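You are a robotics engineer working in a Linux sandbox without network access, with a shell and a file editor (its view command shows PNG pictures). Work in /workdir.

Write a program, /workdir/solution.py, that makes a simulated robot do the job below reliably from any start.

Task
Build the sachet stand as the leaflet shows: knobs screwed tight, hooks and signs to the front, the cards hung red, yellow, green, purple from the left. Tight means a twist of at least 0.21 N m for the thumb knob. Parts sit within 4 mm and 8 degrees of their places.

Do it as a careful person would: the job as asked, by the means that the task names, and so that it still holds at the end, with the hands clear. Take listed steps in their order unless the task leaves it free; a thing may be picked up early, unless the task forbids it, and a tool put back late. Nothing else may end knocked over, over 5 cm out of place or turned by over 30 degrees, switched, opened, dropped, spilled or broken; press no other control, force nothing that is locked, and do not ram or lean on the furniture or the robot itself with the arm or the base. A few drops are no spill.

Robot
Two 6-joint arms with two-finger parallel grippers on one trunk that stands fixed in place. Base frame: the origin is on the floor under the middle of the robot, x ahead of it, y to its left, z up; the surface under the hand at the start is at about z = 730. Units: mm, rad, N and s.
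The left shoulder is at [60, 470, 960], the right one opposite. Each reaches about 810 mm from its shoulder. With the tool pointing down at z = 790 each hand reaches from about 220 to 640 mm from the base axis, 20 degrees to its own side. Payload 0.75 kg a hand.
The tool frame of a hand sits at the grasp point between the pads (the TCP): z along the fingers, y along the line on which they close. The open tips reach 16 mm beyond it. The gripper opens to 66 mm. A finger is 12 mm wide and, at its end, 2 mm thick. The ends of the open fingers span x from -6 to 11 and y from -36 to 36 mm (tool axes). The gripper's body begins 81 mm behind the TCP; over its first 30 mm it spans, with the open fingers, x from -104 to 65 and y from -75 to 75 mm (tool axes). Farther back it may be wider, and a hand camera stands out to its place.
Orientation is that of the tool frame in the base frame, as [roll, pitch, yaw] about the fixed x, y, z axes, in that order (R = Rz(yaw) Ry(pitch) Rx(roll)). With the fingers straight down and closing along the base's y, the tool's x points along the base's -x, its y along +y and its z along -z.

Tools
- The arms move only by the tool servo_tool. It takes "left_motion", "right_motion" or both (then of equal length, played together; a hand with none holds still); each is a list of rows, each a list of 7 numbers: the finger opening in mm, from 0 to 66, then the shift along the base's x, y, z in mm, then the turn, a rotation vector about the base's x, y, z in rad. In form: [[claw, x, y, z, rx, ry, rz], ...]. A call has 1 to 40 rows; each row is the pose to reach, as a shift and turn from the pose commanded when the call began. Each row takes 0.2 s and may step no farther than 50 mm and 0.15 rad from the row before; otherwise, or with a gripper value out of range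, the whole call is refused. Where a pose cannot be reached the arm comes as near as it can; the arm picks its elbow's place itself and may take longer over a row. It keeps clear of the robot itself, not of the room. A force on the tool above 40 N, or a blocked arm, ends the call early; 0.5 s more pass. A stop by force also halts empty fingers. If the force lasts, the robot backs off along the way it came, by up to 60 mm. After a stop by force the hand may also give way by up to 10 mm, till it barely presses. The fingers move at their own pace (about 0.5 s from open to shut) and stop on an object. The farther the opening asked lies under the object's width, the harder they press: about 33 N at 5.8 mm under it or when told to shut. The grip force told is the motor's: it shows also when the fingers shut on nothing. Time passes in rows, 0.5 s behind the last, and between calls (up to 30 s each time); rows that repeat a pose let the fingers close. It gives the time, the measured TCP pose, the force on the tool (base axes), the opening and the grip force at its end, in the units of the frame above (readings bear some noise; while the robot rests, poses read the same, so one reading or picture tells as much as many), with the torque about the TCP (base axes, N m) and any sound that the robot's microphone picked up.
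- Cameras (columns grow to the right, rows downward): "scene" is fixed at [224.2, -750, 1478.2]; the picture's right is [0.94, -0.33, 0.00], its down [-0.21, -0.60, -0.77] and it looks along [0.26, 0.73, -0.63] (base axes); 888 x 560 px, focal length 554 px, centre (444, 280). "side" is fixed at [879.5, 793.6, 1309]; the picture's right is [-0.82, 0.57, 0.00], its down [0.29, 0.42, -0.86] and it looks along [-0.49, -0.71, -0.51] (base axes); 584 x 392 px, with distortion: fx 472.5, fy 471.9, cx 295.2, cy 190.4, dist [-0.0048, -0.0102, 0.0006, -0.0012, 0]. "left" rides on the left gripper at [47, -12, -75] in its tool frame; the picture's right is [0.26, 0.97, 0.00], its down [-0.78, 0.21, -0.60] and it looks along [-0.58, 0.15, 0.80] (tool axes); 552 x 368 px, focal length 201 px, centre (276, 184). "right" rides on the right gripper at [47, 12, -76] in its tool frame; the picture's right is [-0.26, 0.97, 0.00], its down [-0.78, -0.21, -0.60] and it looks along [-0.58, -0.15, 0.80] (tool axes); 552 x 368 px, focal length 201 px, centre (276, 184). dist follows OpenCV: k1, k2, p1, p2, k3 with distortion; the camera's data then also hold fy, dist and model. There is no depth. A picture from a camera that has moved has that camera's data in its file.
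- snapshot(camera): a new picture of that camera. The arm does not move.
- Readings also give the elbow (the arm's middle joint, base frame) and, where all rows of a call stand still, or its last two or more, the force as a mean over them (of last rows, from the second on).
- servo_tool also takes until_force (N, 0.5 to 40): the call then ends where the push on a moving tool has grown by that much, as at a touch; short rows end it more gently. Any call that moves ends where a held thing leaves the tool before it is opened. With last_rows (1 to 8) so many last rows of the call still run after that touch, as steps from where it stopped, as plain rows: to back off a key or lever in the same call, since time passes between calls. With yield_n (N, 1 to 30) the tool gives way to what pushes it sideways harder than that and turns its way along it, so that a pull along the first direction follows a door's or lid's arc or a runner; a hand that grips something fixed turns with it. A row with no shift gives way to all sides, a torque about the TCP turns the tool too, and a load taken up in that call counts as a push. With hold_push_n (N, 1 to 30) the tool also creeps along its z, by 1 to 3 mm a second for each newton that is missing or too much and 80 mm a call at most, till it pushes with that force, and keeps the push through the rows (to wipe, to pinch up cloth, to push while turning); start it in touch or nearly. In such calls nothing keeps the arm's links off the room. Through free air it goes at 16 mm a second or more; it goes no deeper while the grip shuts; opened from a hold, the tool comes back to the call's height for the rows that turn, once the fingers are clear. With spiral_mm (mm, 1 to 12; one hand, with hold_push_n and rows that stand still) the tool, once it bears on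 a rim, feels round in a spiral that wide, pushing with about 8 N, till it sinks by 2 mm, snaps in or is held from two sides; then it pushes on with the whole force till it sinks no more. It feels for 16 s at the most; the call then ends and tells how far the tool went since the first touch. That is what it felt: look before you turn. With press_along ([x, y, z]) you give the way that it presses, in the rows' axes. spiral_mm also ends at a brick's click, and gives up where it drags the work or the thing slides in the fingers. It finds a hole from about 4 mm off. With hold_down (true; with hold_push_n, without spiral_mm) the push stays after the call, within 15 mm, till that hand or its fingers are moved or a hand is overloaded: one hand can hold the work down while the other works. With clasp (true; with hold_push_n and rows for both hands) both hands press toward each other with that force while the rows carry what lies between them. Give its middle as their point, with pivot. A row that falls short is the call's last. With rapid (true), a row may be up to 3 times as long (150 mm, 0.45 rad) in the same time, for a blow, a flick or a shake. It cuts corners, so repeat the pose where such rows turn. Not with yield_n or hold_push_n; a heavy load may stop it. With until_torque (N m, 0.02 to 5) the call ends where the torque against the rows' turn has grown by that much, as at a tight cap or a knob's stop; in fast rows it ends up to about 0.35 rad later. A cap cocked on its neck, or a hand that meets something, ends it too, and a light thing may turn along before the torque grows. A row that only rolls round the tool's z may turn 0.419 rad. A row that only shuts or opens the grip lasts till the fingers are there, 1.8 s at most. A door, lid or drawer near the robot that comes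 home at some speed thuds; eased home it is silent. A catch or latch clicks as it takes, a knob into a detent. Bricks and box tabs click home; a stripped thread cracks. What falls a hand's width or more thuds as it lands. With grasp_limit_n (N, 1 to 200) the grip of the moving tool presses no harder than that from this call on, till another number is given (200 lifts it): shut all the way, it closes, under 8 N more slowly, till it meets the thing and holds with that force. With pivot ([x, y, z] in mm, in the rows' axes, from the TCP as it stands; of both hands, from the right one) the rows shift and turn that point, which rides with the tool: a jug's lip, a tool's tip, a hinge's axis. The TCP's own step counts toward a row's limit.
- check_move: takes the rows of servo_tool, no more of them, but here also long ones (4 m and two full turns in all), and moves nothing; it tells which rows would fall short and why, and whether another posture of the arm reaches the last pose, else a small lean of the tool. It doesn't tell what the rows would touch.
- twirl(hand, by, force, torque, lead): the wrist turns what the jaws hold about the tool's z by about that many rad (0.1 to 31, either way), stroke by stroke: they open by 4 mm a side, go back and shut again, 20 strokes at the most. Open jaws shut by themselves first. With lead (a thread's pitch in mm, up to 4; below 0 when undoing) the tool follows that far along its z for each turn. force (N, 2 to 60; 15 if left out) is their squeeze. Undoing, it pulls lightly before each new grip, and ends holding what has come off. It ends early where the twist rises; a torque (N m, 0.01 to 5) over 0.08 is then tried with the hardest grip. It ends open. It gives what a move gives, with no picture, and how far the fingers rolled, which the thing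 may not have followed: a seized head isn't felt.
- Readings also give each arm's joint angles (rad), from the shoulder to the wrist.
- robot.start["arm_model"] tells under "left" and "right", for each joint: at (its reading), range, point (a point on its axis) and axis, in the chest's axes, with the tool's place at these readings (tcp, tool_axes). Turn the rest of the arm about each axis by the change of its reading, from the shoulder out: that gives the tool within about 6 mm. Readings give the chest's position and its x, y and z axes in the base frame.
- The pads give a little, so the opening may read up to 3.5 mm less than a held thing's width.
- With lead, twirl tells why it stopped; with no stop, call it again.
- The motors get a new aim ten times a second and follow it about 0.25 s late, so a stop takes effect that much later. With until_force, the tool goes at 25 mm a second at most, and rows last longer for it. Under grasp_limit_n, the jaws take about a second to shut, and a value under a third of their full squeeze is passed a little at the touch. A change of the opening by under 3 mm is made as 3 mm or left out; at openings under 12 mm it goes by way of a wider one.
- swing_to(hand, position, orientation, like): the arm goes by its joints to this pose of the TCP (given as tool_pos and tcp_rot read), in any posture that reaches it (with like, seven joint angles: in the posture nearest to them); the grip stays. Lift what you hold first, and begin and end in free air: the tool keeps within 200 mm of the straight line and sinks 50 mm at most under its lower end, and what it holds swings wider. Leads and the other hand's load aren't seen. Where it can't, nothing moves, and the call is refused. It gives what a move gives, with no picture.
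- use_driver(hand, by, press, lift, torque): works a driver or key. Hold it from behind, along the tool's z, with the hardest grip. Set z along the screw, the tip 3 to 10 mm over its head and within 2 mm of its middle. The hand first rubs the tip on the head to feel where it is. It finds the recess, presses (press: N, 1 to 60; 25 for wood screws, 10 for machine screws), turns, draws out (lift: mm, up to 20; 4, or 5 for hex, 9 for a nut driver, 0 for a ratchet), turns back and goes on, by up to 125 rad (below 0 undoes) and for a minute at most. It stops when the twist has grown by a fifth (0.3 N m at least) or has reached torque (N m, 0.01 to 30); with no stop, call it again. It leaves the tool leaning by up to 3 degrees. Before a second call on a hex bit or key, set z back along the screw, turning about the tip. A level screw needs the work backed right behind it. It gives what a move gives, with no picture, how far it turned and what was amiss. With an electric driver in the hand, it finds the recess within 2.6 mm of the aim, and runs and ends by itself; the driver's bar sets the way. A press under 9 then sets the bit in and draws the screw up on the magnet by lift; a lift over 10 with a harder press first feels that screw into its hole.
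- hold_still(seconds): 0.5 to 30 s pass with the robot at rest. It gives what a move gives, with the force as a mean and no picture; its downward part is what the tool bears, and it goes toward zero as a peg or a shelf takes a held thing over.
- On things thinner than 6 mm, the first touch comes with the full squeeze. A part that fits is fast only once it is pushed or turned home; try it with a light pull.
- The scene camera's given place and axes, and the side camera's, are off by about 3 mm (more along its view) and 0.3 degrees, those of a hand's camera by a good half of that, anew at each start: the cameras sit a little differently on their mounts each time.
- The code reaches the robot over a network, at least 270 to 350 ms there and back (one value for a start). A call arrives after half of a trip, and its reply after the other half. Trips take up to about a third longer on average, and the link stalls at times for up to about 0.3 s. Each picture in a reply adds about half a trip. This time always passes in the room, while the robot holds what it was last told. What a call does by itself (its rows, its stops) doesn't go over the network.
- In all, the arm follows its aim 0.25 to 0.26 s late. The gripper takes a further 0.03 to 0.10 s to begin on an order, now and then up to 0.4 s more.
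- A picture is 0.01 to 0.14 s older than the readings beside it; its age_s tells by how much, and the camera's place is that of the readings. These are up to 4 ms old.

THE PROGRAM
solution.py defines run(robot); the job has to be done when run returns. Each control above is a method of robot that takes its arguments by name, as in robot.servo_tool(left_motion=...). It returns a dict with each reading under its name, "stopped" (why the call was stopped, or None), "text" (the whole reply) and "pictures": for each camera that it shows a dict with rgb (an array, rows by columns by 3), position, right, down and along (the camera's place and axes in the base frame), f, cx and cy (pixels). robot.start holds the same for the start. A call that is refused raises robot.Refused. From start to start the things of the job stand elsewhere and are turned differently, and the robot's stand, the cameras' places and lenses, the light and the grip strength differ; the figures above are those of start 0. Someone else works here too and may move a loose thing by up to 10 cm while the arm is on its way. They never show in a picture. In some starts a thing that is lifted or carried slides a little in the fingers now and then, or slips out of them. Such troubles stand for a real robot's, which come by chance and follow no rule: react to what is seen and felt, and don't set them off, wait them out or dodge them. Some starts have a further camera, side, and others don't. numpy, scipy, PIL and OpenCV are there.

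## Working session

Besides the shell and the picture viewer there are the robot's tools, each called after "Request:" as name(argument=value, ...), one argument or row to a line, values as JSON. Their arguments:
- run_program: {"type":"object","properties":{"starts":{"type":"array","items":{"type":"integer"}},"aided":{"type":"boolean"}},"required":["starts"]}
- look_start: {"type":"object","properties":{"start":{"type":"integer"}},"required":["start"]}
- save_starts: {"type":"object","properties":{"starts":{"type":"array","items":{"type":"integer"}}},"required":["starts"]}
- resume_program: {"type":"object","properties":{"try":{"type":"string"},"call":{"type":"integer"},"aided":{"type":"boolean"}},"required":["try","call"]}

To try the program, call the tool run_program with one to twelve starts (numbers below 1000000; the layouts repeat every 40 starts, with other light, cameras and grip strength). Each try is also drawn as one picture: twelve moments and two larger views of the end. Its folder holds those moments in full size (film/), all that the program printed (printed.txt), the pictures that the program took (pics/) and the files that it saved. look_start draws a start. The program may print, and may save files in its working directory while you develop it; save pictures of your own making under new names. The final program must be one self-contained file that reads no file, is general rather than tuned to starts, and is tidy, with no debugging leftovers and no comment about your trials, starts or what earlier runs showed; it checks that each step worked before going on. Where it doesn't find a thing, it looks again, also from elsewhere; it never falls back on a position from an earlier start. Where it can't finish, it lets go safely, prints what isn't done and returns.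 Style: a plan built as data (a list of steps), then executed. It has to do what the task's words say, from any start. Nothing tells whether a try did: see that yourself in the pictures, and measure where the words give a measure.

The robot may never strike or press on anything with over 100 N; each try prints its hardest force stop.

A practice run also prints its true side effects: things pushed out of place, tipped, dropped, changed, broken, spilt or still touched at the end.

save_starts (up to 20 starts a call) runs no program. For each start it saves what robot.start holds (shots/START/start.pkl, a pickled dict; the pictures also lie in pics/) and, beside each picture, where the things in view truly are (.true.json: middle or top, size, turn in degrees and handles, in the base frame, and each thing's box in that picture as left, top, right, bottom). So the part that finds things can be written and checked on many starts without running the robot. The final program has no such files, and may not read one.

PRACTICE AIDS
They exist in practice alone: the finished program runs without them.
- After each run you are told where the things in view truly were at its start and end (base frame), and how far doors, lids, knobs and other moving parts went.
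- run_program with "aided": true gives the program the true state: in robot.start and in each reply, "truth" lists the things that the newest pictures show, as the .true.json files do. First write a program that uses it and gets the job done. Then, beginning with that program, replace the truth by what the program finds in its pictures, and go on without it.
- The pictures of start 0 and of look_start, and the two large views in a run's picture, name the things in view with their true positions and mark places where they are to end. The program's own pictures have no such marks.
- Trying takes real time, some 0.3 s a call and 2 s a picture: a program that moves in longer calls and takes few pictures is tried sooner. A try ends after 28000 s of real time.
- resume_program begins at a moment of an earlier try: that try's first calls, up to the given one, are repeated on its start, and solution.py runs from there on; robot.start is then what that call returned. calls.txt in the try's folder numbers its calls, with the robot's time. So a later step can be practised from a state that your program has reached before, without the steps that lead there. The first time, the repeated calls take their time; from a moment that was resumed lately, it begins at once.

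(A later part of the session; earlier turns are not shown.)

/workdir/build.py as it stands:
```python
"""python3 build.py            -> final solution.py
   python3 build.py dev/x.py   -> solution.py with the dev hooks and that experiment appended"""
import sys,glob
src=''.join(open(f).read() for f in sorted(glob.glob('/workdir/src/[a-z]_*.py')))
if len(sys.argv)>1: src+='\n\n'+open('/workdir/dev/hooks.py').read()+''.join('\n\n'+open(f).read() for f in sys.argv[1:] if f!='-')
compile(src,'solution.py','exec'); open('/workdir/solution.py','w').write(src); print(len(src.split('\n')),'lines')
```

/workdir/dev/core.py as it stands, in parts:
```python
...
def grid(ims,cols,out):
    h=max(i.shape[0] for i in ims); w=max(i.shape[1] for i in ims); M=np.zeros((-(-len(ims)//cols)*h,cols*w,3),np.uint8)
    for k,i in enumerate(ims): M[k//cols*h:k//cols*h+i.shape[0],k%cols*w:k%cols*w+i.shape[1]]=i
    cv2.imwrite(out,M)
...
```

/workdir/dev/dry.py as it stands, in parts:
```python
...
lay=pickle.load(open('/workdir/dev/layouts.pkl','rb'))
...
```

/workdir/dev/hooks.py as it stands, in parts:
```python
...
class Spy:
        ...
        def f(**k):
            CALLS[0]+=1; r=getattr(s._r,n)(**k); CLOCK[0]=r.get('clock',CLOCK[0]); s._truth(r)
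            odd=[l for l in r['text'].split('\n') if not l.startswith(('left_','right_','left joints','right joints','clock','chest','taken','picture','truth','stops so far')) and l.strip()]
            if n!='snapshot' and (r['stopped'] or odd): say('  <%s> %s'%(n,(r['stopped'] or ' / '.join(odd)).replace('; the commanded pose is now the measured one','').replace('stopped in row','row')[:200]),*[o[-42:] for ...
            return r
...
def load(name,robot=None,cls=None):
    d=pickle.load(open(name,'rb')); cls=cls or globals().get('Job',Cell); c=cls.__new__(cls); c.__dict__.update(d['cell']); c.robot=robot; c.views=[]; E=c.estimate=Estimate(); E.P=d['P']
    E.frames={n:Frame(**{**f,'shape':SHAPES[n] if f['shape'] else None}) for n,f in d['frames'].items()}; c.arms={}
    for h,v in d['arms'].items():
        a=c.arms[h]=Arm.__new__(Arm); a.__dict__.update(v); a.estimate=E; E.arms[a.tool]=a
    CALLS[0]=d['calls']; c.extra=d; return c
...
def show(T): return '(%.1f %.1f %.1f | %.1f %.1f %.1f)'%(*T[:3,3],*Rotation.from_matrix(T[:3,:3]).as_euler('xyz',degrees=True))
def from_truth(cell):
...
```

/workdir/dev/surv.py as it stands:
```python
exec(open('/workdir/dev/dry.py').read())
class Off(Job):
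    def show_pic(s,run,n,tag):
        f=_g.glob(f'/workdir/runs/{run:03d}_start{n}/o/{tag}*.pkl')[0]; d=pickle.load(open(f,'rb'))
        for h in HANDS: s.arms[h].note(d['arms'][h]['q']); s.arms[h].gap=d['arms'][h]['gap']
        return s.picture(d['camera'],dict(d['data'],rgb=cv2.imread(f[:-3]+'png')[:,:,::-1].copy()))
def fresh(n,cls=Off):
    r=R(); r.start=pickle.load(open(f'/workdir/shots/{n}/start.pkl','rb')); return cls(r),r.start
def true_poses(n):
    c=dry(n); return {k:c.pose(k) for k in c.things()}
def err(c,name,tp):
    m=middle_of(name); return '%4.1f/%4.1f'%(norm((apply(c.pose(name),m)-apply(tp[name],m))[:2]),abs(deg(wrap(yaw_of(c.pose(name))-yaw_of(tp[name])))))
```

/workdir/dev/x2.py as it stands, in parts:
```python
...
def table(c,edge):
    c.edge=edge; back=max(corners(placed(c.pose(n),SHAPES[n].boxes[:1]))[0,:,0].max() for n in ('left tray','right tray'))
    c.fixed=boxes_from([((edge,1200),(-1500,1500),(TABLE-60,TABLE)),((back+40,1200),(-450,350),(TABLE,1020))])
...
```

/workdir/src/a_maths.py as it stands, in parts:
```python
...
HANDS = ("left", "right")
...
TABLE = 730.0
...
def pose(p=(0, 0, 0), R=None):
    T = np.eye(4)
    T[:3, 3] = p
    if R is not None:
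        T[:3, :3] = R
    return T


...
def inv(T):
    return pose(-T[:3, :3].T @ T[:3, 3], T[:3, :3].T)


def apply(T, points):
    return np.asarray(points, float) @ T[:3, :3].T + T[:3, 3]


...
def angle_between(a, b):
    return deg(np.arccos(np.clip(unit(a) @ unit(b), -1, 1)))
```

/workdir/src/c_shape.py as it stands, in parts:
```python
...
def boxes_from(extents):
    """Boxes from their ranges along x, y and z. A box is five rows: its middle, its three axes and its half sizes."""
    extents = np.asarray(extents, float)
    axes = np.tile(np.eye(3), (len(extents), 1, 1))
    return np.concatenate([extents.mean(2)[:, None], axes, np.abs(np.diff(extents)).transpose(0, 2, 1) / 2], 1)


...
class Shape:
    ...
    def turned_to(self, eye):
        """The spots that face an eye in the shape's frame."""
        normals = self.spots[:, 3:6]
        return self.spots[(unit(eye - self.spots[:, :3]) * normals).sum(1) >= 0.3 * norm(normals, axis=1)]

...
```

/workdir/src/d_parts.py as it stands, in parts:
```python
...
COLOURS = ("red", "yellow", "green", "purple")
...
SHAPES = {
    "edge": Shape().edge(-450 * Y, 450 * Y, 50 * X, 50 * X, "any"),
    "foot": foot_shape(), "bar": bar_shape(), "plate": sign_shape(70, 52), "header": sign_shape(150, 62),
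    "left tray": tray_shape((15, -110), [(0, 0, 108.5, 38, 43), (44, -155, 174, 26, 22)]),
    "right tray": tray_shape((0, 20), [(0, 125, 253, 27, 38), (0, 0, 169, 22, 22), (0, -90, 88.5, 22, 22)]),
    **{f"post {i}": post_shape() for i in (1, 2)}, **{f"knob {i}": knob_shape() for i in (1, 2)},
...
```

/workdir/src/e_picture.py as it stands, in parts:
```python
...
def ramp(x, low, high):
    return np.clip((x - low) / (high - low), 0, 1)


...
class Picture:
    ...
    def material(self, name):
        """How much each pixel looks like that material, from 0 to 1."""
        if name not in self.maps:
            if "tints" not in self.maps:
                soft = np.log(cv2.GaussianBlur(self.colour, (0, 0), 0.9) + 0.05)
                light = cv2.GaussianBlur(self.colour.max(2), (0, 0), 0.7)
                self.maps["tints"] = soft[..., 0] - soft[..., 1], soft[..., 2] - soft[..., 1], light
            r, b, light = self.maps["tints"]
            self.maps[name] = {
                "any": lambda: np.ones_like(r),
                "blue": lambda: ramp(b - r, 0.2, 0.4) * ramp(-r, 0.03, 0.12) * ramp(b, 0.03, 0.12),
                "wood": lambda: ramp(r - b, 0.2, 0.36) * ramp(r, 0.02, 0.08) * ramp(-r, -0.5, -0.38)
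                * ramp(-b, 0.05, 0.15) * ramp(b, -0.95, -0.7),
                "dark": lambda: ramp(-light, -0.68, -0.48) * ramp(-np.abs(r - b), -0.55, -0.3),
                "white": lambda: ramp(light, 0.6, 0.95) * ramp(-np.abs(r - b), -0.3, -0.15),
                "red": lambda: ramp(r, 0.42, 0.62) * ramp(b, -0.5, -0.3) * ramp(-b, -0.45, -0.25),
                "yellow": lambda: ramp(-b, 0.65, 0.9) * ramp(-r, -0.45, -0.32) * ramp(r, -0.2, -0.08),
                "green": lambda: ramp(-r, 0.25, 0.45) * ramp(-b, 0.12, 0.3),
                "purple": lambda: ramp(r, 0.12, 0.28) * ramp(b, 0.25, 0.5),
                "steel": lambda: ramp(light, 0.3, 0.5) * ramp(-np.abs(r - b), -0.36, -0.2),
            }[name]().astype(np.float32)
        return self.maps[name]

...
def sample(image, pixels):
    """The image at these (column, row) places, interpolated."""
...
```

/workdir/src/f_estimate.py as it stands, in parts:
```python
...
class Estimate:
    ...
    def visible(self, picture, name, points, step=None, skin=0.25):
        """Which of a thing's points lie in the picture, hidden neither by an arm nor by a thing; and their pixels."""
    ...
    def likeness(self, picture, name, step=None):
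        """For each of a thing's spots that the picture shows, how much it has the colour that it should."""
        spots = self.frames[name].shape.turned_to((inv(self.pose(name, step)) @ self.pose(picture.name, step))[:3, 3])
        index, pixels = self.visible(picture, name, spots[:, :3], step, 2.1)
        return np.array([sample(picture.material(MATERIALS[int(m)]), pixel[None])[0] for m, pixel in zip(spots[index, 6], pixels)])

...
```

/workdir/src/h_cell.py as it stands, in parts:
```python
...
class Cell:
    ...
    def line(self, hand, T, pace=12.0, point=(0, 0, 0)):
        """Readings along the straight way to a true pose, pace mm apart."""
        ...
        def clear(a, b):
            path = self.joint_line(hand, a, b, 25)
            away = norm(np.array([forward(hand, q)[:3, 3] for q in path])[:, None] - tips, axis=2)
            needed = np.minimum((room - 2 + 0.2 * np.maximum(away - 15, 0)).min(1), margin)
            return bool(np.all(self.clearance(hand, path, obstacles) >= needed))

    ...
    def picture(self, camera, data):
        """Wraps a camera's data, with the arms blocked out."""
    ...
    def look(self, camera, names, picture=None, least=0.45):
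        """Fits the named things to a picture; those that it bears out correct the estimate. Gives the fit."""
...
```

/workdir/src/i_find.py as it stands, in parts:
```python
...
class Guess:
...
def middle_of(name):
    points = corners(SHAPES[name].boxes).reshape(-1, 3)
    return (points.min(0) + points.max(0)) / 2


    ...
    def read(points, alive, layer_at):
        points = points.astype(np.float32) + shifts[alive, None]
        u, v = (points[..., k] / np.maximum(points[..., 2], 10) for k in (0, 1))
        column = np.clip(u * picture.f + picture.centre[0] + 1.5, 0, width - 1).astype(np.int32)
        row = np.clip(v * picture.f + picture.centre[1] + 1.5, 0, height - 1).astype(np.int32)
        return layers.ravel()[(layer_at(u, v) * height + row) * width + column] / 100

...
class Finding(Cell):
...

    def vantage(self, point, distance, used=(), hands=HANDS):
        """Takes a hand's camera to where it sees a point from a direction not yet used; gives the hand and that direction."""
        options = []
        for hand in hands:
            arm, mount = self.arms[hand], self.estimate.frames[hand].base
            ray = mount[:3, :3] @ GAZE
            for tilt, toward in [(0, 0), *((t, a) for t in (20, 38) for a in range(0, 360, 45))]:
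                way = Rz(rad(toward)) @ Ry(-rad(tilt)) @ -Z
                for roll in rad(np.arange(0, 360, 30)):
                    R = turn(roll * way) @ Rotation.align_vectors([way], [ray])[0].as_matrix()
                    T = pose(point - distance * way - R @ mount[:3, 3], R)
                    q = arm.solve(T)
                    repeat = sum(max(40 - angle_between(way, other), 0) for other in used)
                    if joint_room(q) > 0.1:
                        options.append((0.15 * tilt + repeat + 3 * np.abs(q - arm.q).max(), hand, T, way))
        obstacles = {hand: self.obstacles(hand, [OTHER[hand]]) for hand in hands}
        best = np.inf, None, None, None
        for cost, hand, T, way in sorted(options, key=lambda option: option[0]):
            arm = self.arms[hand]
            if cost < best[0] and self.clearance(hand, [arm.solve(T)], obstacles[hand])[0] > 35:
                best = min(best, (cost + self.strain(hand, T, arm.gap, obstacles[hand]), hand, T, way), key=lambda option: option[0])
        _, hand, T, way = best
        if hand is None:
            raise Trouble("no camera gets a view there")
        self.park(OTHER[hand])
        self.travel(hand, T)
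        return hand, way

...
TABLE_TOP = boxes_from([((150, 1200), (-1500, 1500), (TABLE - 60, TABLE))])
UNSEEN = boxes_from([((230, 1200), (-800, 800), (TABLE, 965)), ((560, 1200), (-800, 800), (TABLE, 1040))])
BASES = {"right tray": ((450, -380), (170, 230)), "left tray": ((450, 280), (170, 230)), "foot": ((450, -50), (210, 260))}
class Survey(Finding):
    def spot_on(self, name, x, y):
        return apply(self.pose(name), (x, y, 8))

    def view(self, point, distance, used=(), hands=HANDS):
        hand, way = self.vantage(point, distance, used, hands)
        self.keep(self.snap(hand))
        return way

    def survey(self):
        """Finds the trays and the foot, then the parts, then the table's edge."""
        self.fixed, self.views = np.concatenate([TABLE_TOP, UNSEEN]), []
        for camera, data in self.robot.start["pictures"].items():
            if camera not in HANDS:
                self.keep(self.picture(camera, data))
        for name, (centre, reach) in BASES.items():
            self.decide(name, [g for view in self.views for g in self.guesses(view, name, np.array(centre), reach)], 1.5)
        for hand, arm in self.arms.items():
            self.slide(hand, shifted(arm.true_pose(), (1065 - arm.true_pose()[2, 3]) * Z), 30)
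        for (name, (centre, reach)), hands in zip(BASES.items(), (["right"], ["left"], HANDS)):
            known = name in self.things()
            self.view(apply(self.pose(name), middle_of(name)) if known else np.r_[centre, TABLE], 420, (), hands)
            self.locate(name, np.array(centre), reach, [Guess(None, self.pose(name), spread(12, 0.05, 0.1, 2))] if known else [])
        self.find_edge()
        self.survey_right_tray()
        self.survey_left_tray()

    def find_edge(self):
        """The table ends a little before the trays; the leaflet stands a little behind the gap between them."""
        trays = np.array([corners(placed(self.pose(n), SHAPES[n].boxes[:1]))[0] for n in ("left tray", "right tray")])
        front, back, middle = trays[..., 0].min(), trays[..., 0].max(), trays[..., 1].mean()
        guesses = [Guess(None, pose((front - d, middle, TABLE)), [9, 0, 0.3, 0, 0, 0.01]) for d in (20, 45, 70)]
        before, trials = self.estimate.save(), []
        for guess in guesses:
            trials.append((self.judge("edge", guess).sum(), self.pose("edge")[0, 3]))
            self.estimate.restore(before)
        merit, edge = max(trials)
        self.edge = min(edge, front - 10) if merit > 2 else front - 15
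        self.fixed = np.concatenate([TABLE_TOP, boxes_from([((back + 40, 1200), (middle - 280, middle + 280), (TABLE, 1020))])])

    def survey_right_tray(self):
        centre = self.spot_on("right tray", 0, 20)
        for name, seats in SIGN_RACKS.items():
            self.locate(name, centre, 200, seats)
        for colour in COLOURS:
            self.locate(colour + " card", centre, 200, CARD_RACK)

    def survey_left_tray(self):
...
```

View /workdir/v/m.png

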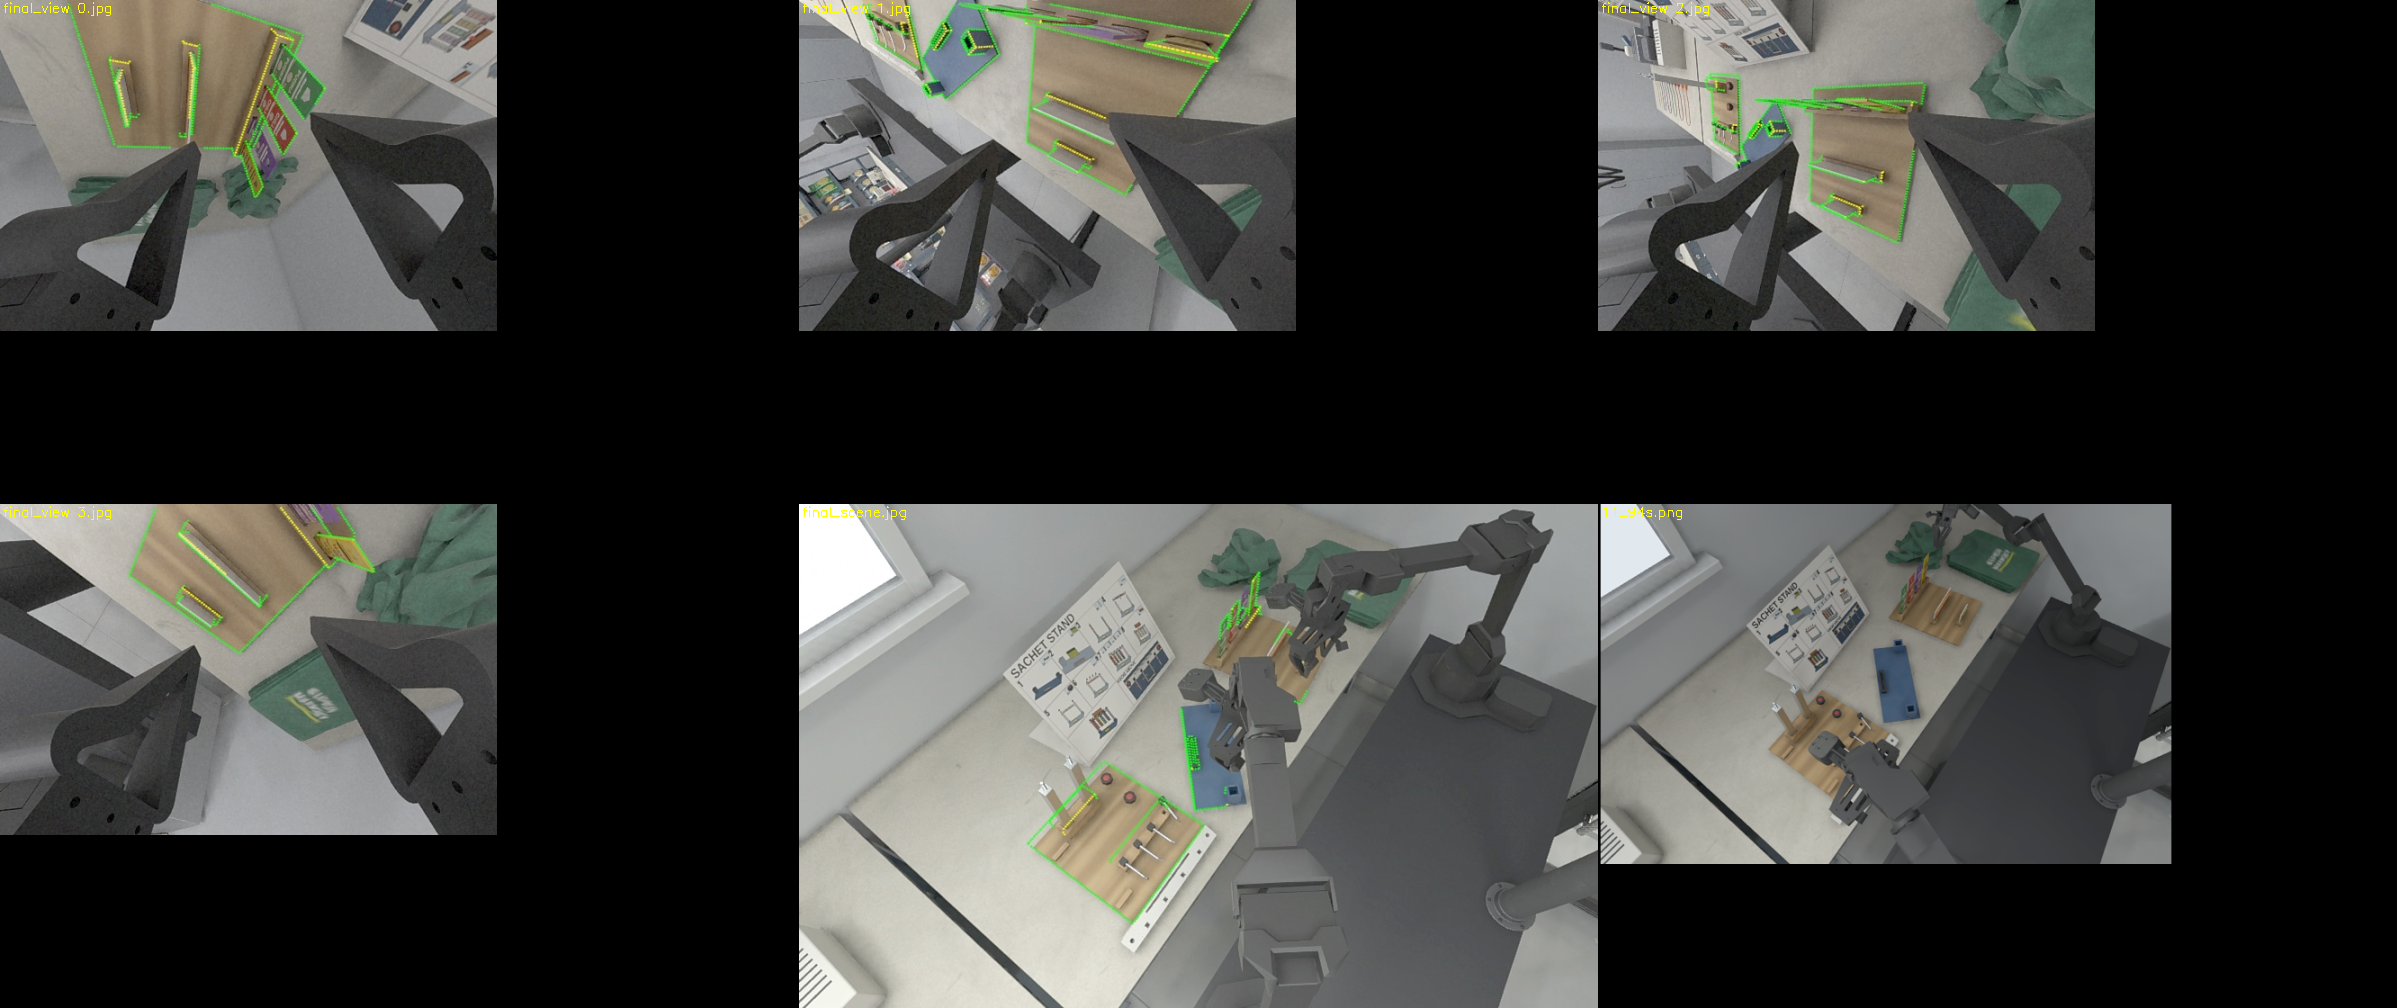

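```bash
cd /workdir && cat > /tmp/t.py <<'E'
exec(open('/workdir/dev/surv.py').read())
import collections
out=collections.defaultdict(list); ims=[]
for n in range(40):
    c,st_=fresh(n); TRUTH.clear(); TRUTH.update(lay[n]['T']); from_truth(c); E=c.estimate
    for cam,d in st_['pictures'].items():
        p=c.picture(cam,d); f=c.look(cam,['foot','left tray','right tray'],p); p.material('red')
        if f.share<.6 or sum(f.counts.values())<80: continue
        for name in [k+' card' for k in COLOURS]+['foot','left tray']:
            sp=SHAPES[name].turned_to((inv(c.pose(name))@c.pose(cam))[:3,3]); sp=sp[sp[:,6]!=3]; i,px=E.visible(p,name,sp[:,:3])
            if len(i)>=4:
                v=np.array([sample(m,px) for m in p.maps['tints']]).T; out[name].append(np.r_[np.median(v,0),E.likeness(p,name).mean(),n,cam in HANDS])
for k,v in out.items():
    v=np.array(v); print(k,len(v)); print(np.percentile(v[:,:4],[3,15,50,85,97],axis=0).T)
im=np.full((600,700,3),255,np.uint8)
for k,col in zip(out,[0]*6):
    col={'red':(0,0,255),'yellow':(0,200,220),'green':(0,160,0),'purple':(160,0,160),'foot':(255,0,0),'left':(80,120,160)}[k.split()[0]]
    for r,b,*_ in out[k]: cv2.circle(im,(int(300+r*300),int(250-b*250)),2,col,-1)
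for v in np.arange(-1,1.3,.25): cv2.line(im,(int(300+v*300),0),(int(300+v*300),600),(200,200,200) if v else (0,0,0)); cv2.line(im,(0,int(250-v*250)),(700,int(250-v*250)),(200,200,200) if v else (0,0,0))
cv2.imwrite('/workdir/v/m.png',im)
E
python3 /tmp/t.py
```

```text
red card 70
[[ 0.46  0.5   0.6   0.69  0.74]
 [-0.23 -0.19 -0.12 -0.09 -0.06]
 [ 0.51  0.55  0.62  0.69  0.73]
 [ 0.28  0.44  0.55  0.63  0.67]]
yellow card 39
[[ 0.14  0.17  0.26  0.29  0.3 ]
 [-1.41 -1.34 -1.12 -0.72 -0.53]
 [ 0.52  0.56  0.63  0.7   0.75]
 [ 0.08  0.38  0.89  0.99  1.  ]]
green card 86
[[-0.38 -0.34 -0.27 -0.19 -0.14]
 [-0.45 -0.41 -0.34 -0.3  -0.26]
 [ 0.43  0.46  0.5   0.56  0.59]
 [ 0.15  0.27  0.38  0.48  0.54]]
purple card 50
[[0.13 0.17 0.28 0.34 0.36]
 [0.14 0.18 0.26 0.32 0.42]
 [0.4  0.42 0.46 0.51 0.54]
 [0.06 0.14 0.34 0.43 0.53]]
foot 154
[[-0.34 -0.32 -0.27 -0.17 -0.11]
 [ 0.18  0.24  0.32  0.35  0.36]
 [ 0.61  0.64  0.72  0.89  0.99]
 [ 0.58  0.89  1.    1.    1.  ]]
left tray 139
[[ 0.17  0.17  0.19  0.21  0.22]
 [-0.33 -0.31 -0.27 -0.24 -0.22]
 [ 0.59  0.78  0.84  0.94  1.06]
 [ 0.64  0.84  0.91  1.    1.  ]]
```

View /workdir/v/m.png

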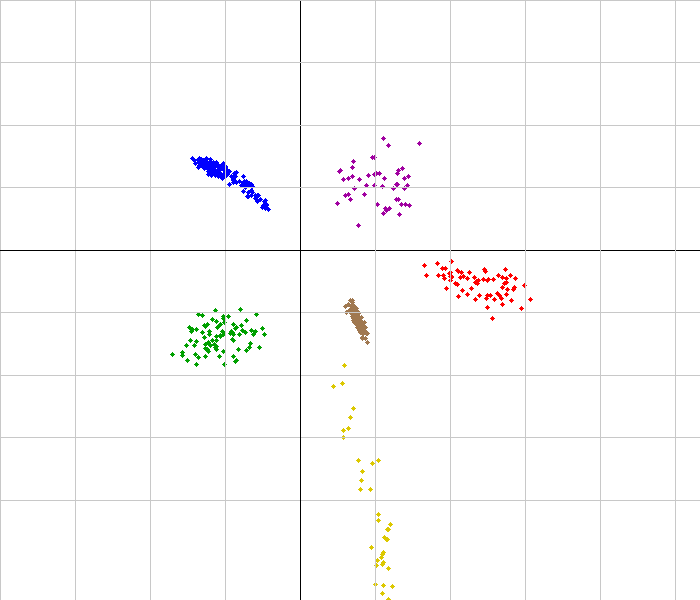

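```bash
cd /workdir && python3 - <<'E'
s=open('src/e_picture.py').read()
i=s.index('                "red": lambda'); j=s.index('                "steel": lambda')
s=s[:i]+'''                "red": lambda: ramp(r, 0.27, 0.42) * ramp(r + b, 0.05, 0.2) * ramp(-b, -0.18, -0.06),
                "yellow": lambda: ramp(-b, 0.35, 0.5) * ramp(-b - 2.4 * r, -0.05, 0.1) * ramp(r, -0.1, 0),
                "green": lambda: ramp(-r, 0.04, 0.13) * ramp(-b, 0.08, 0.2),
                "purple": lambda: ramp(r, 0.04, 0.12) * ramp(b, 0.03, 0.12),
'''+s[j:]
s=s.replace('ramp(b - r, 0.2, 0.4) * ramp(-r, 0.03, 0.12) * ramp(b, 0.03, 0.12)','ramp(b - r, 0.15, 0.3) * ramp(-r, 0.02, 0.09) * ramp(b, 0.04, 0.11)')
open('src/e_picture.py','w').write(s)
s=open('src/i_find.py').read()
s=s.replace('def vantage(self, point, distance, used=(), hands=HANDS):','def vantage(self, point, distance, used=(), hands=HANDS, wish=-Z):')
s=s.replace('for t in (20, 38) for a','for t in (18, 35, 50) for a').replace('(0.15 * tilt + repeat','(0.3 * angle_between(way, wish) + repeat')
s=s.replace('''    def view(self, point, distance, used=(), hands=HANDS):
        hand, way = self.vantage(point, distance, used, hands)''','''    def view(self, point, distance, used=(), hands=HANDS, wish=-Z):
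        hand, way = self.vantage(point, distance, used, hands, wish)''')
s=s.replace('''        self.fixed = np.concatenate([TABLE_TOP, boxes_from([((back + 40, 1200), (middle - 280, middle + 280), (TABLE, 1020))])])''',
'''        self.fixed = np.concatenate([TABLE_TOP, boxes_from([
            ((back + 40, 1200), (middle - 280, middle + 280), (TABLE, 1020)), ((back + 170, 1200), (-1500, 1500), (TABLE, 1500)),
            ((edge, 1200), (-1500, trays[..., 1].min() - 70), (TABLE, 930)), ((edge, 1200), (trays[..., 1].max() + 260, 1500), (TABLE, 1100))])])''')
s=s.replace('''"""The table ends a little before the trays; the leaflet stands a little behind the gap between them."""''','''"""Finds where the table ends before the trays, and keeps the arms from the leaflet and the rest of the table."""''')
s=s.replace('''        centre = self.spot_on("right tray", 0, 20)
''','''        centre = self.spot_on("right tray", 0, 20)
        self.view(self.spot_on("right tray", 0, 90) + 60 * Z, 300, (), ["right"], X - Z)
''')
s=s.replace('''        self.find_edge()
        self.survey_right_tray()
        self.survey_left_tray()
''','''        self.find_edge()
        self.survey_right_tray()
        self.survey_left_tray()
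''')
s=s.replace("UNSEEN = boxes_from([((230, 1200), (-800, 800), (TABLE, 965)), ((560, 1200), (-800, 800), (TABLE, 1040))])","UNSEEN = boxes_from([((230, 1200), (-1500, 1500), (TABLE, 965)), ((560, 1200), (-1500, 1500), (TABLE, 1040))])")
open('src/i_find.py','w').write(s)
E
grep -n "self.fixed" src/*.py | cut -c1-140
python3 build.py dev/x2.py dev/x12.py
```

```text
src/h_cell.py:30:        self.grey, self.fixed, self.views = {}, np.zeros((0, 5, 3)), []
src/h_cell.py:163:        return np.concatenate([TRUNK, self.fixed, *parts, *([] if other.hand in skip else [other.boxes(other.q, other.gap)
src/i_find.py:263:        self.fixed, self.views = np.concatenate([TABLE_TOP, UNSEEN]), []
src/i_find.py:290:        self.fixed = np.concatenate([TABLE_TOP, boxes_from([
src/k_foot.py:109:        back = max(start[0] + 152 * abs(np.cos(start[2])) + 62 * abs(np.sin(start[2])) + 1, self.fixed[1, 0, 0] - self.fix
2406 lines
```

Request:
run_program(
  starts=[22,28,29,4],
  aided=true,
)

```text
start 22: the program ran to its end; ended at 61 s after 20 calls; force stops 0; side effects: none; picture: runs/039_start22/film.png
truly, at the start (base frame, mm): sachet stand foot middle [482.0, -1.0, 755.0], turned 179.0 degrees; sachet price plate middle [369.0, -277.0, 764.0], turned -89.0 degrees; cross bar middle [507.0, 482.0, 753.0], turned -4.0 degrees; square post middle [614.0, 422.0, 851.0], turned -94.0 degrees; square post middle [609.0, 352.0, 851.0], turned -94.0 degrees; display hook middle [428.0, 429.0, 754.0], turned -94.0 degrees; display hook middle [425.0, 382.0, 754.0], turned -94.0 degrees; display hook middle [422.0, 334.0, 754.0], turned -94.0 degrees; display hook middle [422.0, 257.0, 742.0], turned 76.0 degrees; spice header middle [459.0, -275.0, 769.0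], turned -89.0 degrees; chilli sachet card middle [584.0, -241.0, 813.0], turned -89.0 degrees; turmeric sachet card middle [587.0, -368.0, 813.0], turned -89.0 degrees; mint sachet card middle [582.0, -177.0, 813.0], turned -89.0 degrees; masala sachet card middle [585.0, -305.0, 813.0], turned -89.0 degrees; thumb knob middle [610.0, 287.0, 746.0], turned -94.0 degrees; thumb knob middle [540.0, 292.0, 746.0], turned -94.0 degrees
truly, at the end (base frame, mm): sachet stand foot middle [482.0, -1.0, 755.0], turned 179.0 degrees; sachet price plate middle [369.0, -277.0, 764.0], turned -89.0 degrees; cross bar middle [507.0, 482.0, 753.0], turned -4.0 degrees; square post middle [614.0, 422.0, 851.0], turned -94.0 degrees; square post middle [609.0, 352.0, 851.0], turned -94.0 degrees; display hook middle [428.0, 429.0, 754.0], turned -94.0 degrees; display hook middle [425.0, 382.0, 754.0], turned -94.0 degrees; display hook middle [422.0, 334.0, 754.0], turned -94.0 degrees; display hook middle [422.0, 257.0, 742.0], turned 76.0 degrees; spice header middle [459.0, -275.0, 769.0], turned -89.0 degrees; chilli sachet card middle [584.0, -241.0, 813.0], turned -89.0 degrees; turmeric sachet card middle [587.0, -368.0, 813.0], turned -89.0 degrees; mint sachet card middle [582.0, -177.0, 813.0], turned -89.0 degrees; masala sachet card middle [585.0, -305.0, 813.0], turned -89.0 degrees; thumb knob middle [610.0, 287.0, 746.0], turned -94.0 degrees; thumb knob middle [540.0, 292.0, 746.0], turned -94.0 degrees

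start 28: the program ran to its end; ended at 78 s after 24 calls; force stops 0; side effects: none; picture: runs/039_start28/film.png
truly, at the start (base frame, mm): sachet stand foot middle [473.0, -5.0, 755.0], turned 133.0 degrees; sachet price plate middle [424.0, -397.0, 764.0], turned -83.0 degrees; cross bar middle [352.0, 320.0, 744.0], turned -89.0 degrees; square post middle [616.0, 352.0, 851.0], turned -89.0 degrees; square post middle [617.0, 282.0, 851.0], turned -89.0 degrees; display hook middle [431.0, 343.0, 755.0], turned -89.0 degrees; display hook middle [431.0, 295.0, 754.0], turned -89.0 degrees; display hook middle [432.0, 247.0, 754.0], turned -89.0 degrees; display hook middle [455.0, 188.0, 749.0], turned -105.0 degrees; spice header middle [513.0, -386.0, 769.0], turned -83.0 degrees; chilli sachet card middle [633.0, -339.0, 813.0], turned -83.0 degrees; turmeric sachet card middle [649.0, -466.0, 813.0], turned -83.0 degrees; mint sachet card middle [625.0, -275.0, 813.0], turned -83.0 degrees; masala sachet card middle [641.0, -402.0, 813.0], turned -83.0 degrees; thumb knob middle [631.0, 210.0, 746.0], turned 39.0 degrees; thumb knob middle [553.0, 216.0, 746.0], turned -89.0 degrees
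truly, at the end (base frame, mm): sachet stand foot middle [473.0, -5.0, 755.0], turned 133.0 degrees; sachet price plate middle [424.0, -397.0, 764.0], turned -83.0 degrees; cross bar middle [352.0, 320.0, 744.0], turned -89.0 degrees; square post middle [616.0, 352.0, 851.0], turned -89.0 degrees; square post middle [617.0, 282.0, 851.0], turned -89.0 degrees; display hook middle [431.0, 343.0, 755.0], turned -89.0 degrees; display hook middle [431.0, 295.0, 754.0], turned -89.0 degrees; display hook middle [432.0, 247.0, 754.0], turned -89.0 degrees; display hook middle [455.0, 188.0, 749.0], turned -105.0 degrees; spice header middle [513.0, -386.0, 769.0], turned -83.0 degrees; chilli sachet card middle [633.0, -339.0, 813.0], turned -83.0 degrees; turmeric sachet card middle [649.0, -466.0, 813.0], turned -83.0 degrees; mint sachet card middle [625.0, -275.0, 813.0], turned -83.0 degrees; masala sachet card middle [641.0, -402.0, 813.0], turned -83.0 degrees; thumb knob middle [631.0, 210.0, 746.0], turned 39.0 degrees; thumb knob middle [553.0, 216.0, 746.0], turned -89.0 degrees

start 29: the program ran to its end; ended at 58 s after 22 calls; force stops 0; side effects: none; picture: runs/039_start29/film.png
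truly, at the start (base frame, mm): sachet stand foot middle [457.0, -10.0, 755.0], turned -103.0 degrees; sachet price plate middle [280.0, -330.0, 764.0], turned -89.0 degrees; cross bar middle [407.0, 444.0, 753.0], turned -5.0 degrees; square post middle [512.0, 382.0, 851.0], turned -95.0 degrees; square post middle [507.0, 313.0, 851.0], turned -95.0 degrees; display hook middle [343.0, 370.0, 755.0], turned -178.0 degrees; display hook middle [323.0, 344.0, 754.0], turned -95.0 degrees; display hook middle [319.0, 297.0, 754.0], turned -95.0 degrees; display hook middle [315.0, 249.0, 754.0], turned -95.0 degrees; spice header middle [370.0, -329.0, 769.0], turned -89.0 degrees; chilli sachet card middle [495.0, -295.0, 813.0], turned -89.0 degrees; turmeric sachet card middle [496.0, -423.0, 813.0], turned -89.0 degrees; mint sachet card middle [494.0, -231.0, 813.0], turned -89.0 degrees; masala sachet card middle [496.0, -359.0, 813.0], turned -89.0 degrees; thumb knob middle [497.0, 238.0, 746.0], turned -38.0 degrees; thumb knob middle [437.0, 253.0, 746.0], turned -95.0 degrees
truly, at the end (base frame, mm): sachet stand foot middle [457.0, -10.0, 755.0], turned -103.0 degrees; sachet price plate middle [280.0, -330.0, 764.0], turned -89.0 degrees; cross bar middle [407.0, 444.0, 753.0], turned -5.0 degrees; square post middle [512.0, 382.0, 851.0], turned -95.0 degrees; square post middle [507.0, 313.0, 851.0], turned -95.0 degrees; display hook middle [343.0, 370.0, 755.0], turned -178.0 degrees; display hook middle [323.0, 344.0, 754.0], turned -95.0 degrees; display hook middle [319.0, 297.0, 754.0], turned -95.0 degrees; display hook middle [315.0, 249.0, 754.0], turned -95.0 degrees; spice header middle [370.0, -329.0, 769.0], turned -89.0 degrees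; chilli sachet card middle [495.0, -295.0, 813.0], turned -89.0 degrees; turmeric sachet card middle [496.0, -423.0, 813.0], turned -89.0 degrees; mint sachet card middle [494.0, -231.0, 813.0], turned -89.0 degrees; masala sachet card middle [496.0, -359.0, 813.0], turned -89.0 degrees; thumb knob middle [497.0, 238.0, 746.0], turned -38.0 degrees; thumb knob middle [437.0, 253.0, 746.0], turned -95.0 degrees

start 4: the program ran to its end; ended at 87 s after 25 calls; force stops 0; side effects: none; picture: runs/039_start4/film.png
truly, at the start (base frame, mm): sachet stand foot middle [514.0, -196.0, 755.0], turned -166.0 degrees; sachet price plate middle [387.0, -526.0, 764.0], turned -77.0 degrees; cross bar middle [637.0, 270.0, 741.0], turned -89.0 degrees; square post middle [583.0, 206.0, 851.0], turned -89.0 degrees; square post middle [585.0, 136.0, 851.0], turned -89.0 degrees; display hook middle [425.0, 225.0, 743.0], turned -114.0 degrees; display hook middle [399.0, 149.0, 754.0], turned -89.0 degrees; display hook middle [400.0, 101.0, 754.0], turned -89.0 degrees; display hook middle [443.0, 57.0, 749.0], turned 91.0 degrees; spice header middle [475.0, -506.0, 769.0], turned -77.0 degrees; chilli sachet card middle [589.0, -447.0, 813.0], turned -77.0 degrees; turmeric sachet card middle [618.0, -572.0, 813.0], turned -77.0 degrees; mint sachet card middle [575.0, -384.0, 813.0], turned -77.0 degrees; masala sachet card middle [603.0, -509.0, 813.0], turned -77.0 degrees; thumb knob middle [591.0, 71.0, 746.0], turned -89.0 degrees; thumb knob middle [521.0, 70.0, 746.0], turned -89.0 degrees
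truly, at the end (base frame, mm): sachet stand foot middle [514.0, -196.0, 755.0], turned -166.0 degrees; sachet price plate middle [387.0, -526.0, 764.0], turned -77.0 degrees; cross bar middle [637.0, 270.0, 741.0], turned -89.0 degrees; square post middle [583.0, 206.0, 851.0], turned -89.0 degrees; square post middle [585.0, 136.0, 851.0], turned -89.0 degrees; display hook middle [425.0, 225.0, 743.0], turned -114.0 degrees; display hook middle [399.0, 149.0, 754.0], turned -89.0 degrees; display hook middle [400.0, 101.0, 754.0], turned -89.0 degrees; display hook middle [443.0, 57.0, 749.0], turned 91.0 degrees; spice header middle [475.0, -506.0, 769.0], turned -77.0 degrees; chilli sachet card middle [589.0, -447.0, 813.0], turned -77.0 degrees; turmeric sachet card middle [618.0, -572.0, 813.0], turned -77.0 degrees; mint sachet card middle [575.0, -384.0, 813.0], turned -77.0 degrees; masala sachet card middle [603.0, -509.0, 813.0], turned -77.0 degrees; thumb knob middle [591.0, 71.0, 746.0], turned -89.0 degrees; thumb knob middle [521.0, 70.0, 746.0], turned -89.0 degrees
```

```bash
cd /workdir && for n in 22 28 29 4; do grep -v "  look" runs/039_start$n/log.txt | tail -n +7 | cut -c1-170; done
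```

```text
[15 47]   decide plate True 1 [-0.   1.6 -0.   1.7 -0.6  0.8]
[15 47]   decide header True 1 [ 4.4  1.4 -0.   2.3 -0.1  1.3]
[15 47]   decide red card True 4 [ 3.1 -0.  -0.   1.6  0.6  0.9] [-2.5]
[15 47]   decide yellow card True 4 [ 3.1 -0.  -0.  -0.   0.3  1.3] [-2.8]
[15 47]   decide green card True 4 [ 2.6 -0.  -0.   1.2  0.3  0.7] [-2.2]
[15 47]   decide purple card True 4 [ 2.7 -0.  -0.   1.3  0.4  0.8] [-2.2]
[20 60]   decide post 1 True 1 [ 4.5 -0.  -0.  -0.   1.3  1.3]
[20 60]   decide post 2 True 1 [ 3.2  2.3 -0.  -0.   1.6  1.5]
[20 60]   decide hook 1 True 1 [ 2.1  2.4 -0.   1.3  1.4  0.8]
[20 60]   decide hook 2 True 1 [ 1.9  2.7 -0.   1.5  1.1  0.7]
[20 60]   decide hook 3 True 1 [ 1.3  2.  -0.   1.8  1.1  0.8]
[20 60]   decide hook 4 False 1 [-1.8]
[20 60]   decide knob 1 True 7 [ 1.4  2.9  2.3 -0.   0.5  0.3] [ 2.4  2.8 -0.   1.3  0.6  0.4]
[20 60]   decide knob 2 True 3 [ 2.6  3.  -0.  -0.   0.5  0.5] [ 2.9  2.6 -0.  -0.   0.5  0.5]
[20 60]   decide bar True 12 [ 4.3  5.6  1.7 -0.   3.8  1.9] [ 5.5  1.7 -0.   4.2  3.8  1.9]
[20 60]   decide hook 4 False 1 [-1.8]
[20 60]   decide hook 4 True 12 [ 1.7 -0.  -0.   2.1  1.   1.1] [ 2.3 -0.   1.3 -0.   0.2  0.8]
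[20 60] LAYOUT 22 edge 297 foot:6/-0/0 cpu 14
[15 53]   decide plate True 1 [-0.  -0.  -0.   1.6  0.6 -0. ]
[15 53]   decide header True 1 [ 4.3 -0.  -0.   2.   1.6  0.5]
[15 53]   decide red card True 4 [ 3.2 -0.  -0.   1.8  1.2  0.9] [-2.5]
[15 53]   decide yellow card True 4 [ 2.9 -0.  -0.   2.   1.7  0.5] [-2.7]
[15 53]   decide green card True 4 [ 2.8 -0.  -0.   0.6  1.1  0.7] [-2.3]
[15 53]   decide purple card True 4 [ 2.5 -0.  -0.   1.5  1.2  0.3] [-1.9]
[20 67]   decide post 1 True 1 [ 0.9  1.3 -0.  -0.  -0.   0.2]
[20 67]   decide post 2 True 1 [ 0.3 -0.  -0.  -0.   1.5  0.2]
[20 67]   decide hook 1 True 1 [-0.8  2.4 -0.   2.1  0.2  0.8]
[20 67]   decide hook 2 True 1 [-0.6  2.9 -0.   2.2  0.3  1. ]
[20 67]   decide hook 3 True 1 [-0.7  2.3 -0.   2.3  0.5  1. ]
[20 67]   decide hook 4 False 1 [-2.7]
[20 67]   decide knob 1 False 8 [ 2.7 -0.  -0.  -0.   0.1  0.7] [ 2.4 -2.6 -0.  -0.   0.1  0.3]
[22 73]   decide knob 1 True 4 [ 2.5 -0.   2.7 -0.   0.3  1. ] [ 2.6  2.5 -0.  -0.   0.2  0.9]
[22 73]   decide knob 2 False 6 [ 2.5  1.9 -2.6 -0.   0.3  0.9] [ 2.  -2.9  2.4 -0.   0.3  1. ]
[24 77]   decide knob 2 True 3 [ 2.4  2.2  2.  -2.7  0.3  1. ] [ 2.4  2.  -3.   2.4  0.3  1. ]
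[24 77]   decide bar True 12 [ 2.2  3.6 -4.9  3.5  0.3  2. ] [ 1.2 -2.4]
[24 77]   decide hook 4 False 1 [-0.  -3.7]
[24 77]   decide hook 4 True 12 [ 1.6  2.4 -3.2  2.   0.5  1.2] [ 2.3  1.5 -2.6  1.7  0.6  1.1]
[24 77] LAYOUT 28 edge 292 foot:5/-0/0 p1:8/-0/0 p2:7/-0/0 h1:8/-1/-0 h2:9/-1/0 h3:8/-1/-0 h4:9/-1/2 k1:7/0/0 k2:8/0/0 bar:8/1/-3 cpu 13
[15 40]   decide plate True 1 [-0.  -0.  -0.   1.8  0.9  0.8]
[15 40]   decide header True 1 [ 3.9 -0.  -0.   2.3  1.7  1.4]
[15 40]   decide red card True 4 [ 3.1  2.5 -0.   1.5  1.2  0.9] [-2.6]
[15 40]   decide yellow card True 4 [ 3.   0.9 -0.   1.1  1.6  0.8] [-2.9]
[15 40]   decide green card True 4 [ 2.7  1.7 -0.   1.5  1.2  0.4] [-2.5]
[15 40]   decide purple card True 4 [ 3.   2.3 -0.   1.8  1.4  1.4] [-2.5]
[20 52]   decide post 1 True 1 [ 4.3  4.5 -0.  -0.   0.4  0.2]
[20 52]   decide post 2 True 1 [ 3.6  1.  -0.  -0.   1.2  1.7]
[20 52]   decide hook 1 False 1 [-3.1]
[20 52]   decide hook 2 True 1 [ 2.5  2.5 -0.   1.   0.7  0.9]
[20 52]   decide hook 3 True 1 [ 1.7  1.3 -0.   0.5  0.9  0.9]
[20 52]   decide hook 4 True 1 [ 2.3  1.6 -0.   2.7  1.2  1.1]
[20 52]   decide knob 1 True 4 [ 2.5  2.1 -0.  -0.   0.2  0.8] [ 2.1  2.4 -0.  -0.   0.2  0.7]
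[20 52]   decide knob 2 False 2 [-0.  -0.  -0.  -2.1] [-0.  -0.  -0.  -2.2]
[22 58]   decide knob 2 True 2 [ 2.3 -0.  -0.  -0.   0.4  1.1] [ 2.2 -0.  -0.  -0.   0.3  1. ]
[22 58]   decide bar True 12 [ 5.8  0.6  3.5 -0.   0.9  2.6] [ 5.8  0.3  3.5 -0.   0.9  2.6]
[22 58]   decide hook 1 False 1 [-0.  -3.3]
[22 58]   decide hook 1 True 12 [ 1.5  1.4  1.8 -0.   0.2  0.7] [ 1.1  1.2  1.6 -0.  -0.2  0. ]
[22 58] LAYOUT 29 edge 199 foot:5/-0/0 h1:5/176/110 cpu 14
[15 51]   decide plate True 1 [ 1.4  1.6 -0.   1.7  0.7  1. ]
[15 51]   decide header True 1 [ 3.2  2.2 -0.   2.3  0.6  0.7]
[15 51]   decide red card True 4 [ 3.5  0.6 -0.   1.8 -0.   0.6] [-1.3]
[15 51]   decide yellow card True 4 [ 2.   0.5 -0.   1.9 -0.   0. ] [-2.8]
[15 51]   decide green card True 4 [ 2.5  1.1 -0.   1.2 -0.   0.1] [-1.4]
[15 51]   decide purple card True 4 [ 3.   0.8 -0.   1.9 -0.  -0. ] [-1.5]
[20 68]   decide post 1 True 1 [ 2.4  2.9 -0.  -0.   1.9  0.7]
[20 68]   decide post 2 True 1 [-0.   0.8 -0.  -0.   1.7  0.8]
[20 68]   decide hook 1 False 1 [-3.9]
[20 68]   decide hook 2 True 1 [ 1.6  2.9 -0.  -0.   1.5  1.4]
[20 68]   decide hook 3 True 1 [ 1.5  2.8 -0.  -0.   1.3  1.3]
[20 68]   decide hook 4 False 1 [-2.8]
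[20 68]   decide knob 1 True 7 [ 1.7  1.5 -0.  -0.   0.3  1.1] [ 1.5  1.1 -0.  -0.   0.2  1. ]
[20 68]   decide knob 2 False 6 [-0.  -1.2] [ 0.3 -1.8]
[22 75]   decide knob 2 False 3 [ 1.9 -0.  -0.  -0.   0.   1.1] [ 1.8 -0.  -0.  -0.  -0.   1. ]
[25 86]   decide knob 2 True 4 [ 1.9  2.4 -0.  -0.   0.1  1.2] [ 1.8  2.5 -0.  -0.   0.2  0.9]
[25 86]   decide bar True 12 [3.8 2.6 1.6 2.5 3.2 2.7] [1.3 2.5 4.  2.4 3.1 2.6]
[25 86]   decide hook 1 False 1 [-0.  -3.5]
[25 86]   decide hook 1 True 12 [ 2.3 -0.  -0.   2.7  1.3  1.5] [ 1.9 -0.  -0.   1.3  1.1  1.2]
[25 86]   decide hook 4 False 1 [-1.4]
[25 86]   decide hook 4 True 12 [2.8 2.4 2.3 2.9 1.2 1.3] [2.4 2.3 2.6 2.9 1.2 1.3]
[25 86] LAYOUT 4 edge 292 foot:4/0/0 cpu 18
```

```bash
cd /workdir && grep "  look" runs/039_start28/log.txt | cut -c1-200 | tail -8; cat > /tmp/t.py <<'E'
exec(open('/workdir/dev/surv.py').read())
c=load('/workdir/runs/039_start29/end.pkl'); print(show(c.pose('hook 1')),apply(c.pose('hook 1'),middle_of('hook 1')),lay[29]['T']['display hook'][0])
ims=[cv2.imread(f)[:300,60:500] for f in sorted(_g.glob('/workdir/runs/039_start28/final_view*'))]
for f in sorted(_g.glob('/workdir/runs/039_start29/pics/*left.png'))[-3:]: ims.append(cv2.imread(f)[:300,60:500])
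grid(ims,4,'/workdir/v/m.png')
E
python3 /tmp/t.py
```

```text
[7 21]   look view 0 z2.5 RT:75/356 LT:53/14 foot:95/322 (0.1s)
[10 37]   look view 1 z1.7 LT:61/262 foot:94/191 (0.1s)
[12 41]   look view 2 z2.3 RT:100/46 LT:66/170 foot:95/333 (0.1s)
[15 53]   look view 3 z1.4 RT:76/305 (0.1s)
[18 63]   look view 0 z1.4 LT:78/279 (0.1s)
[20 67]   look view 1 z4.8 LT:54/330 (0.1s)
[22 73]   look view 2 z6.6 LT:86/256 foot:86/96 p1:89/109 p2:87/240 (0.2s)
[24 77]   look view 3 z2.4 LT:80/269 foot:84/151 h1:89/46 h2:93/48 h3:88/28 k1:97/51 (0.2s)
(353.3 339.0 758.4 | -172.8 -65.9 80.7) [322.41 343.25 758.77] {'name': 'display hook', 'centre': [343.0, 370.0, 755.0], 'size': [15.0, 76.0, 30.0], 'yaw': -178.0, 'tilt': 90, 'foot_top_z': [738.0, 772.0], 'box': [524, 195, 555, 205]}
```

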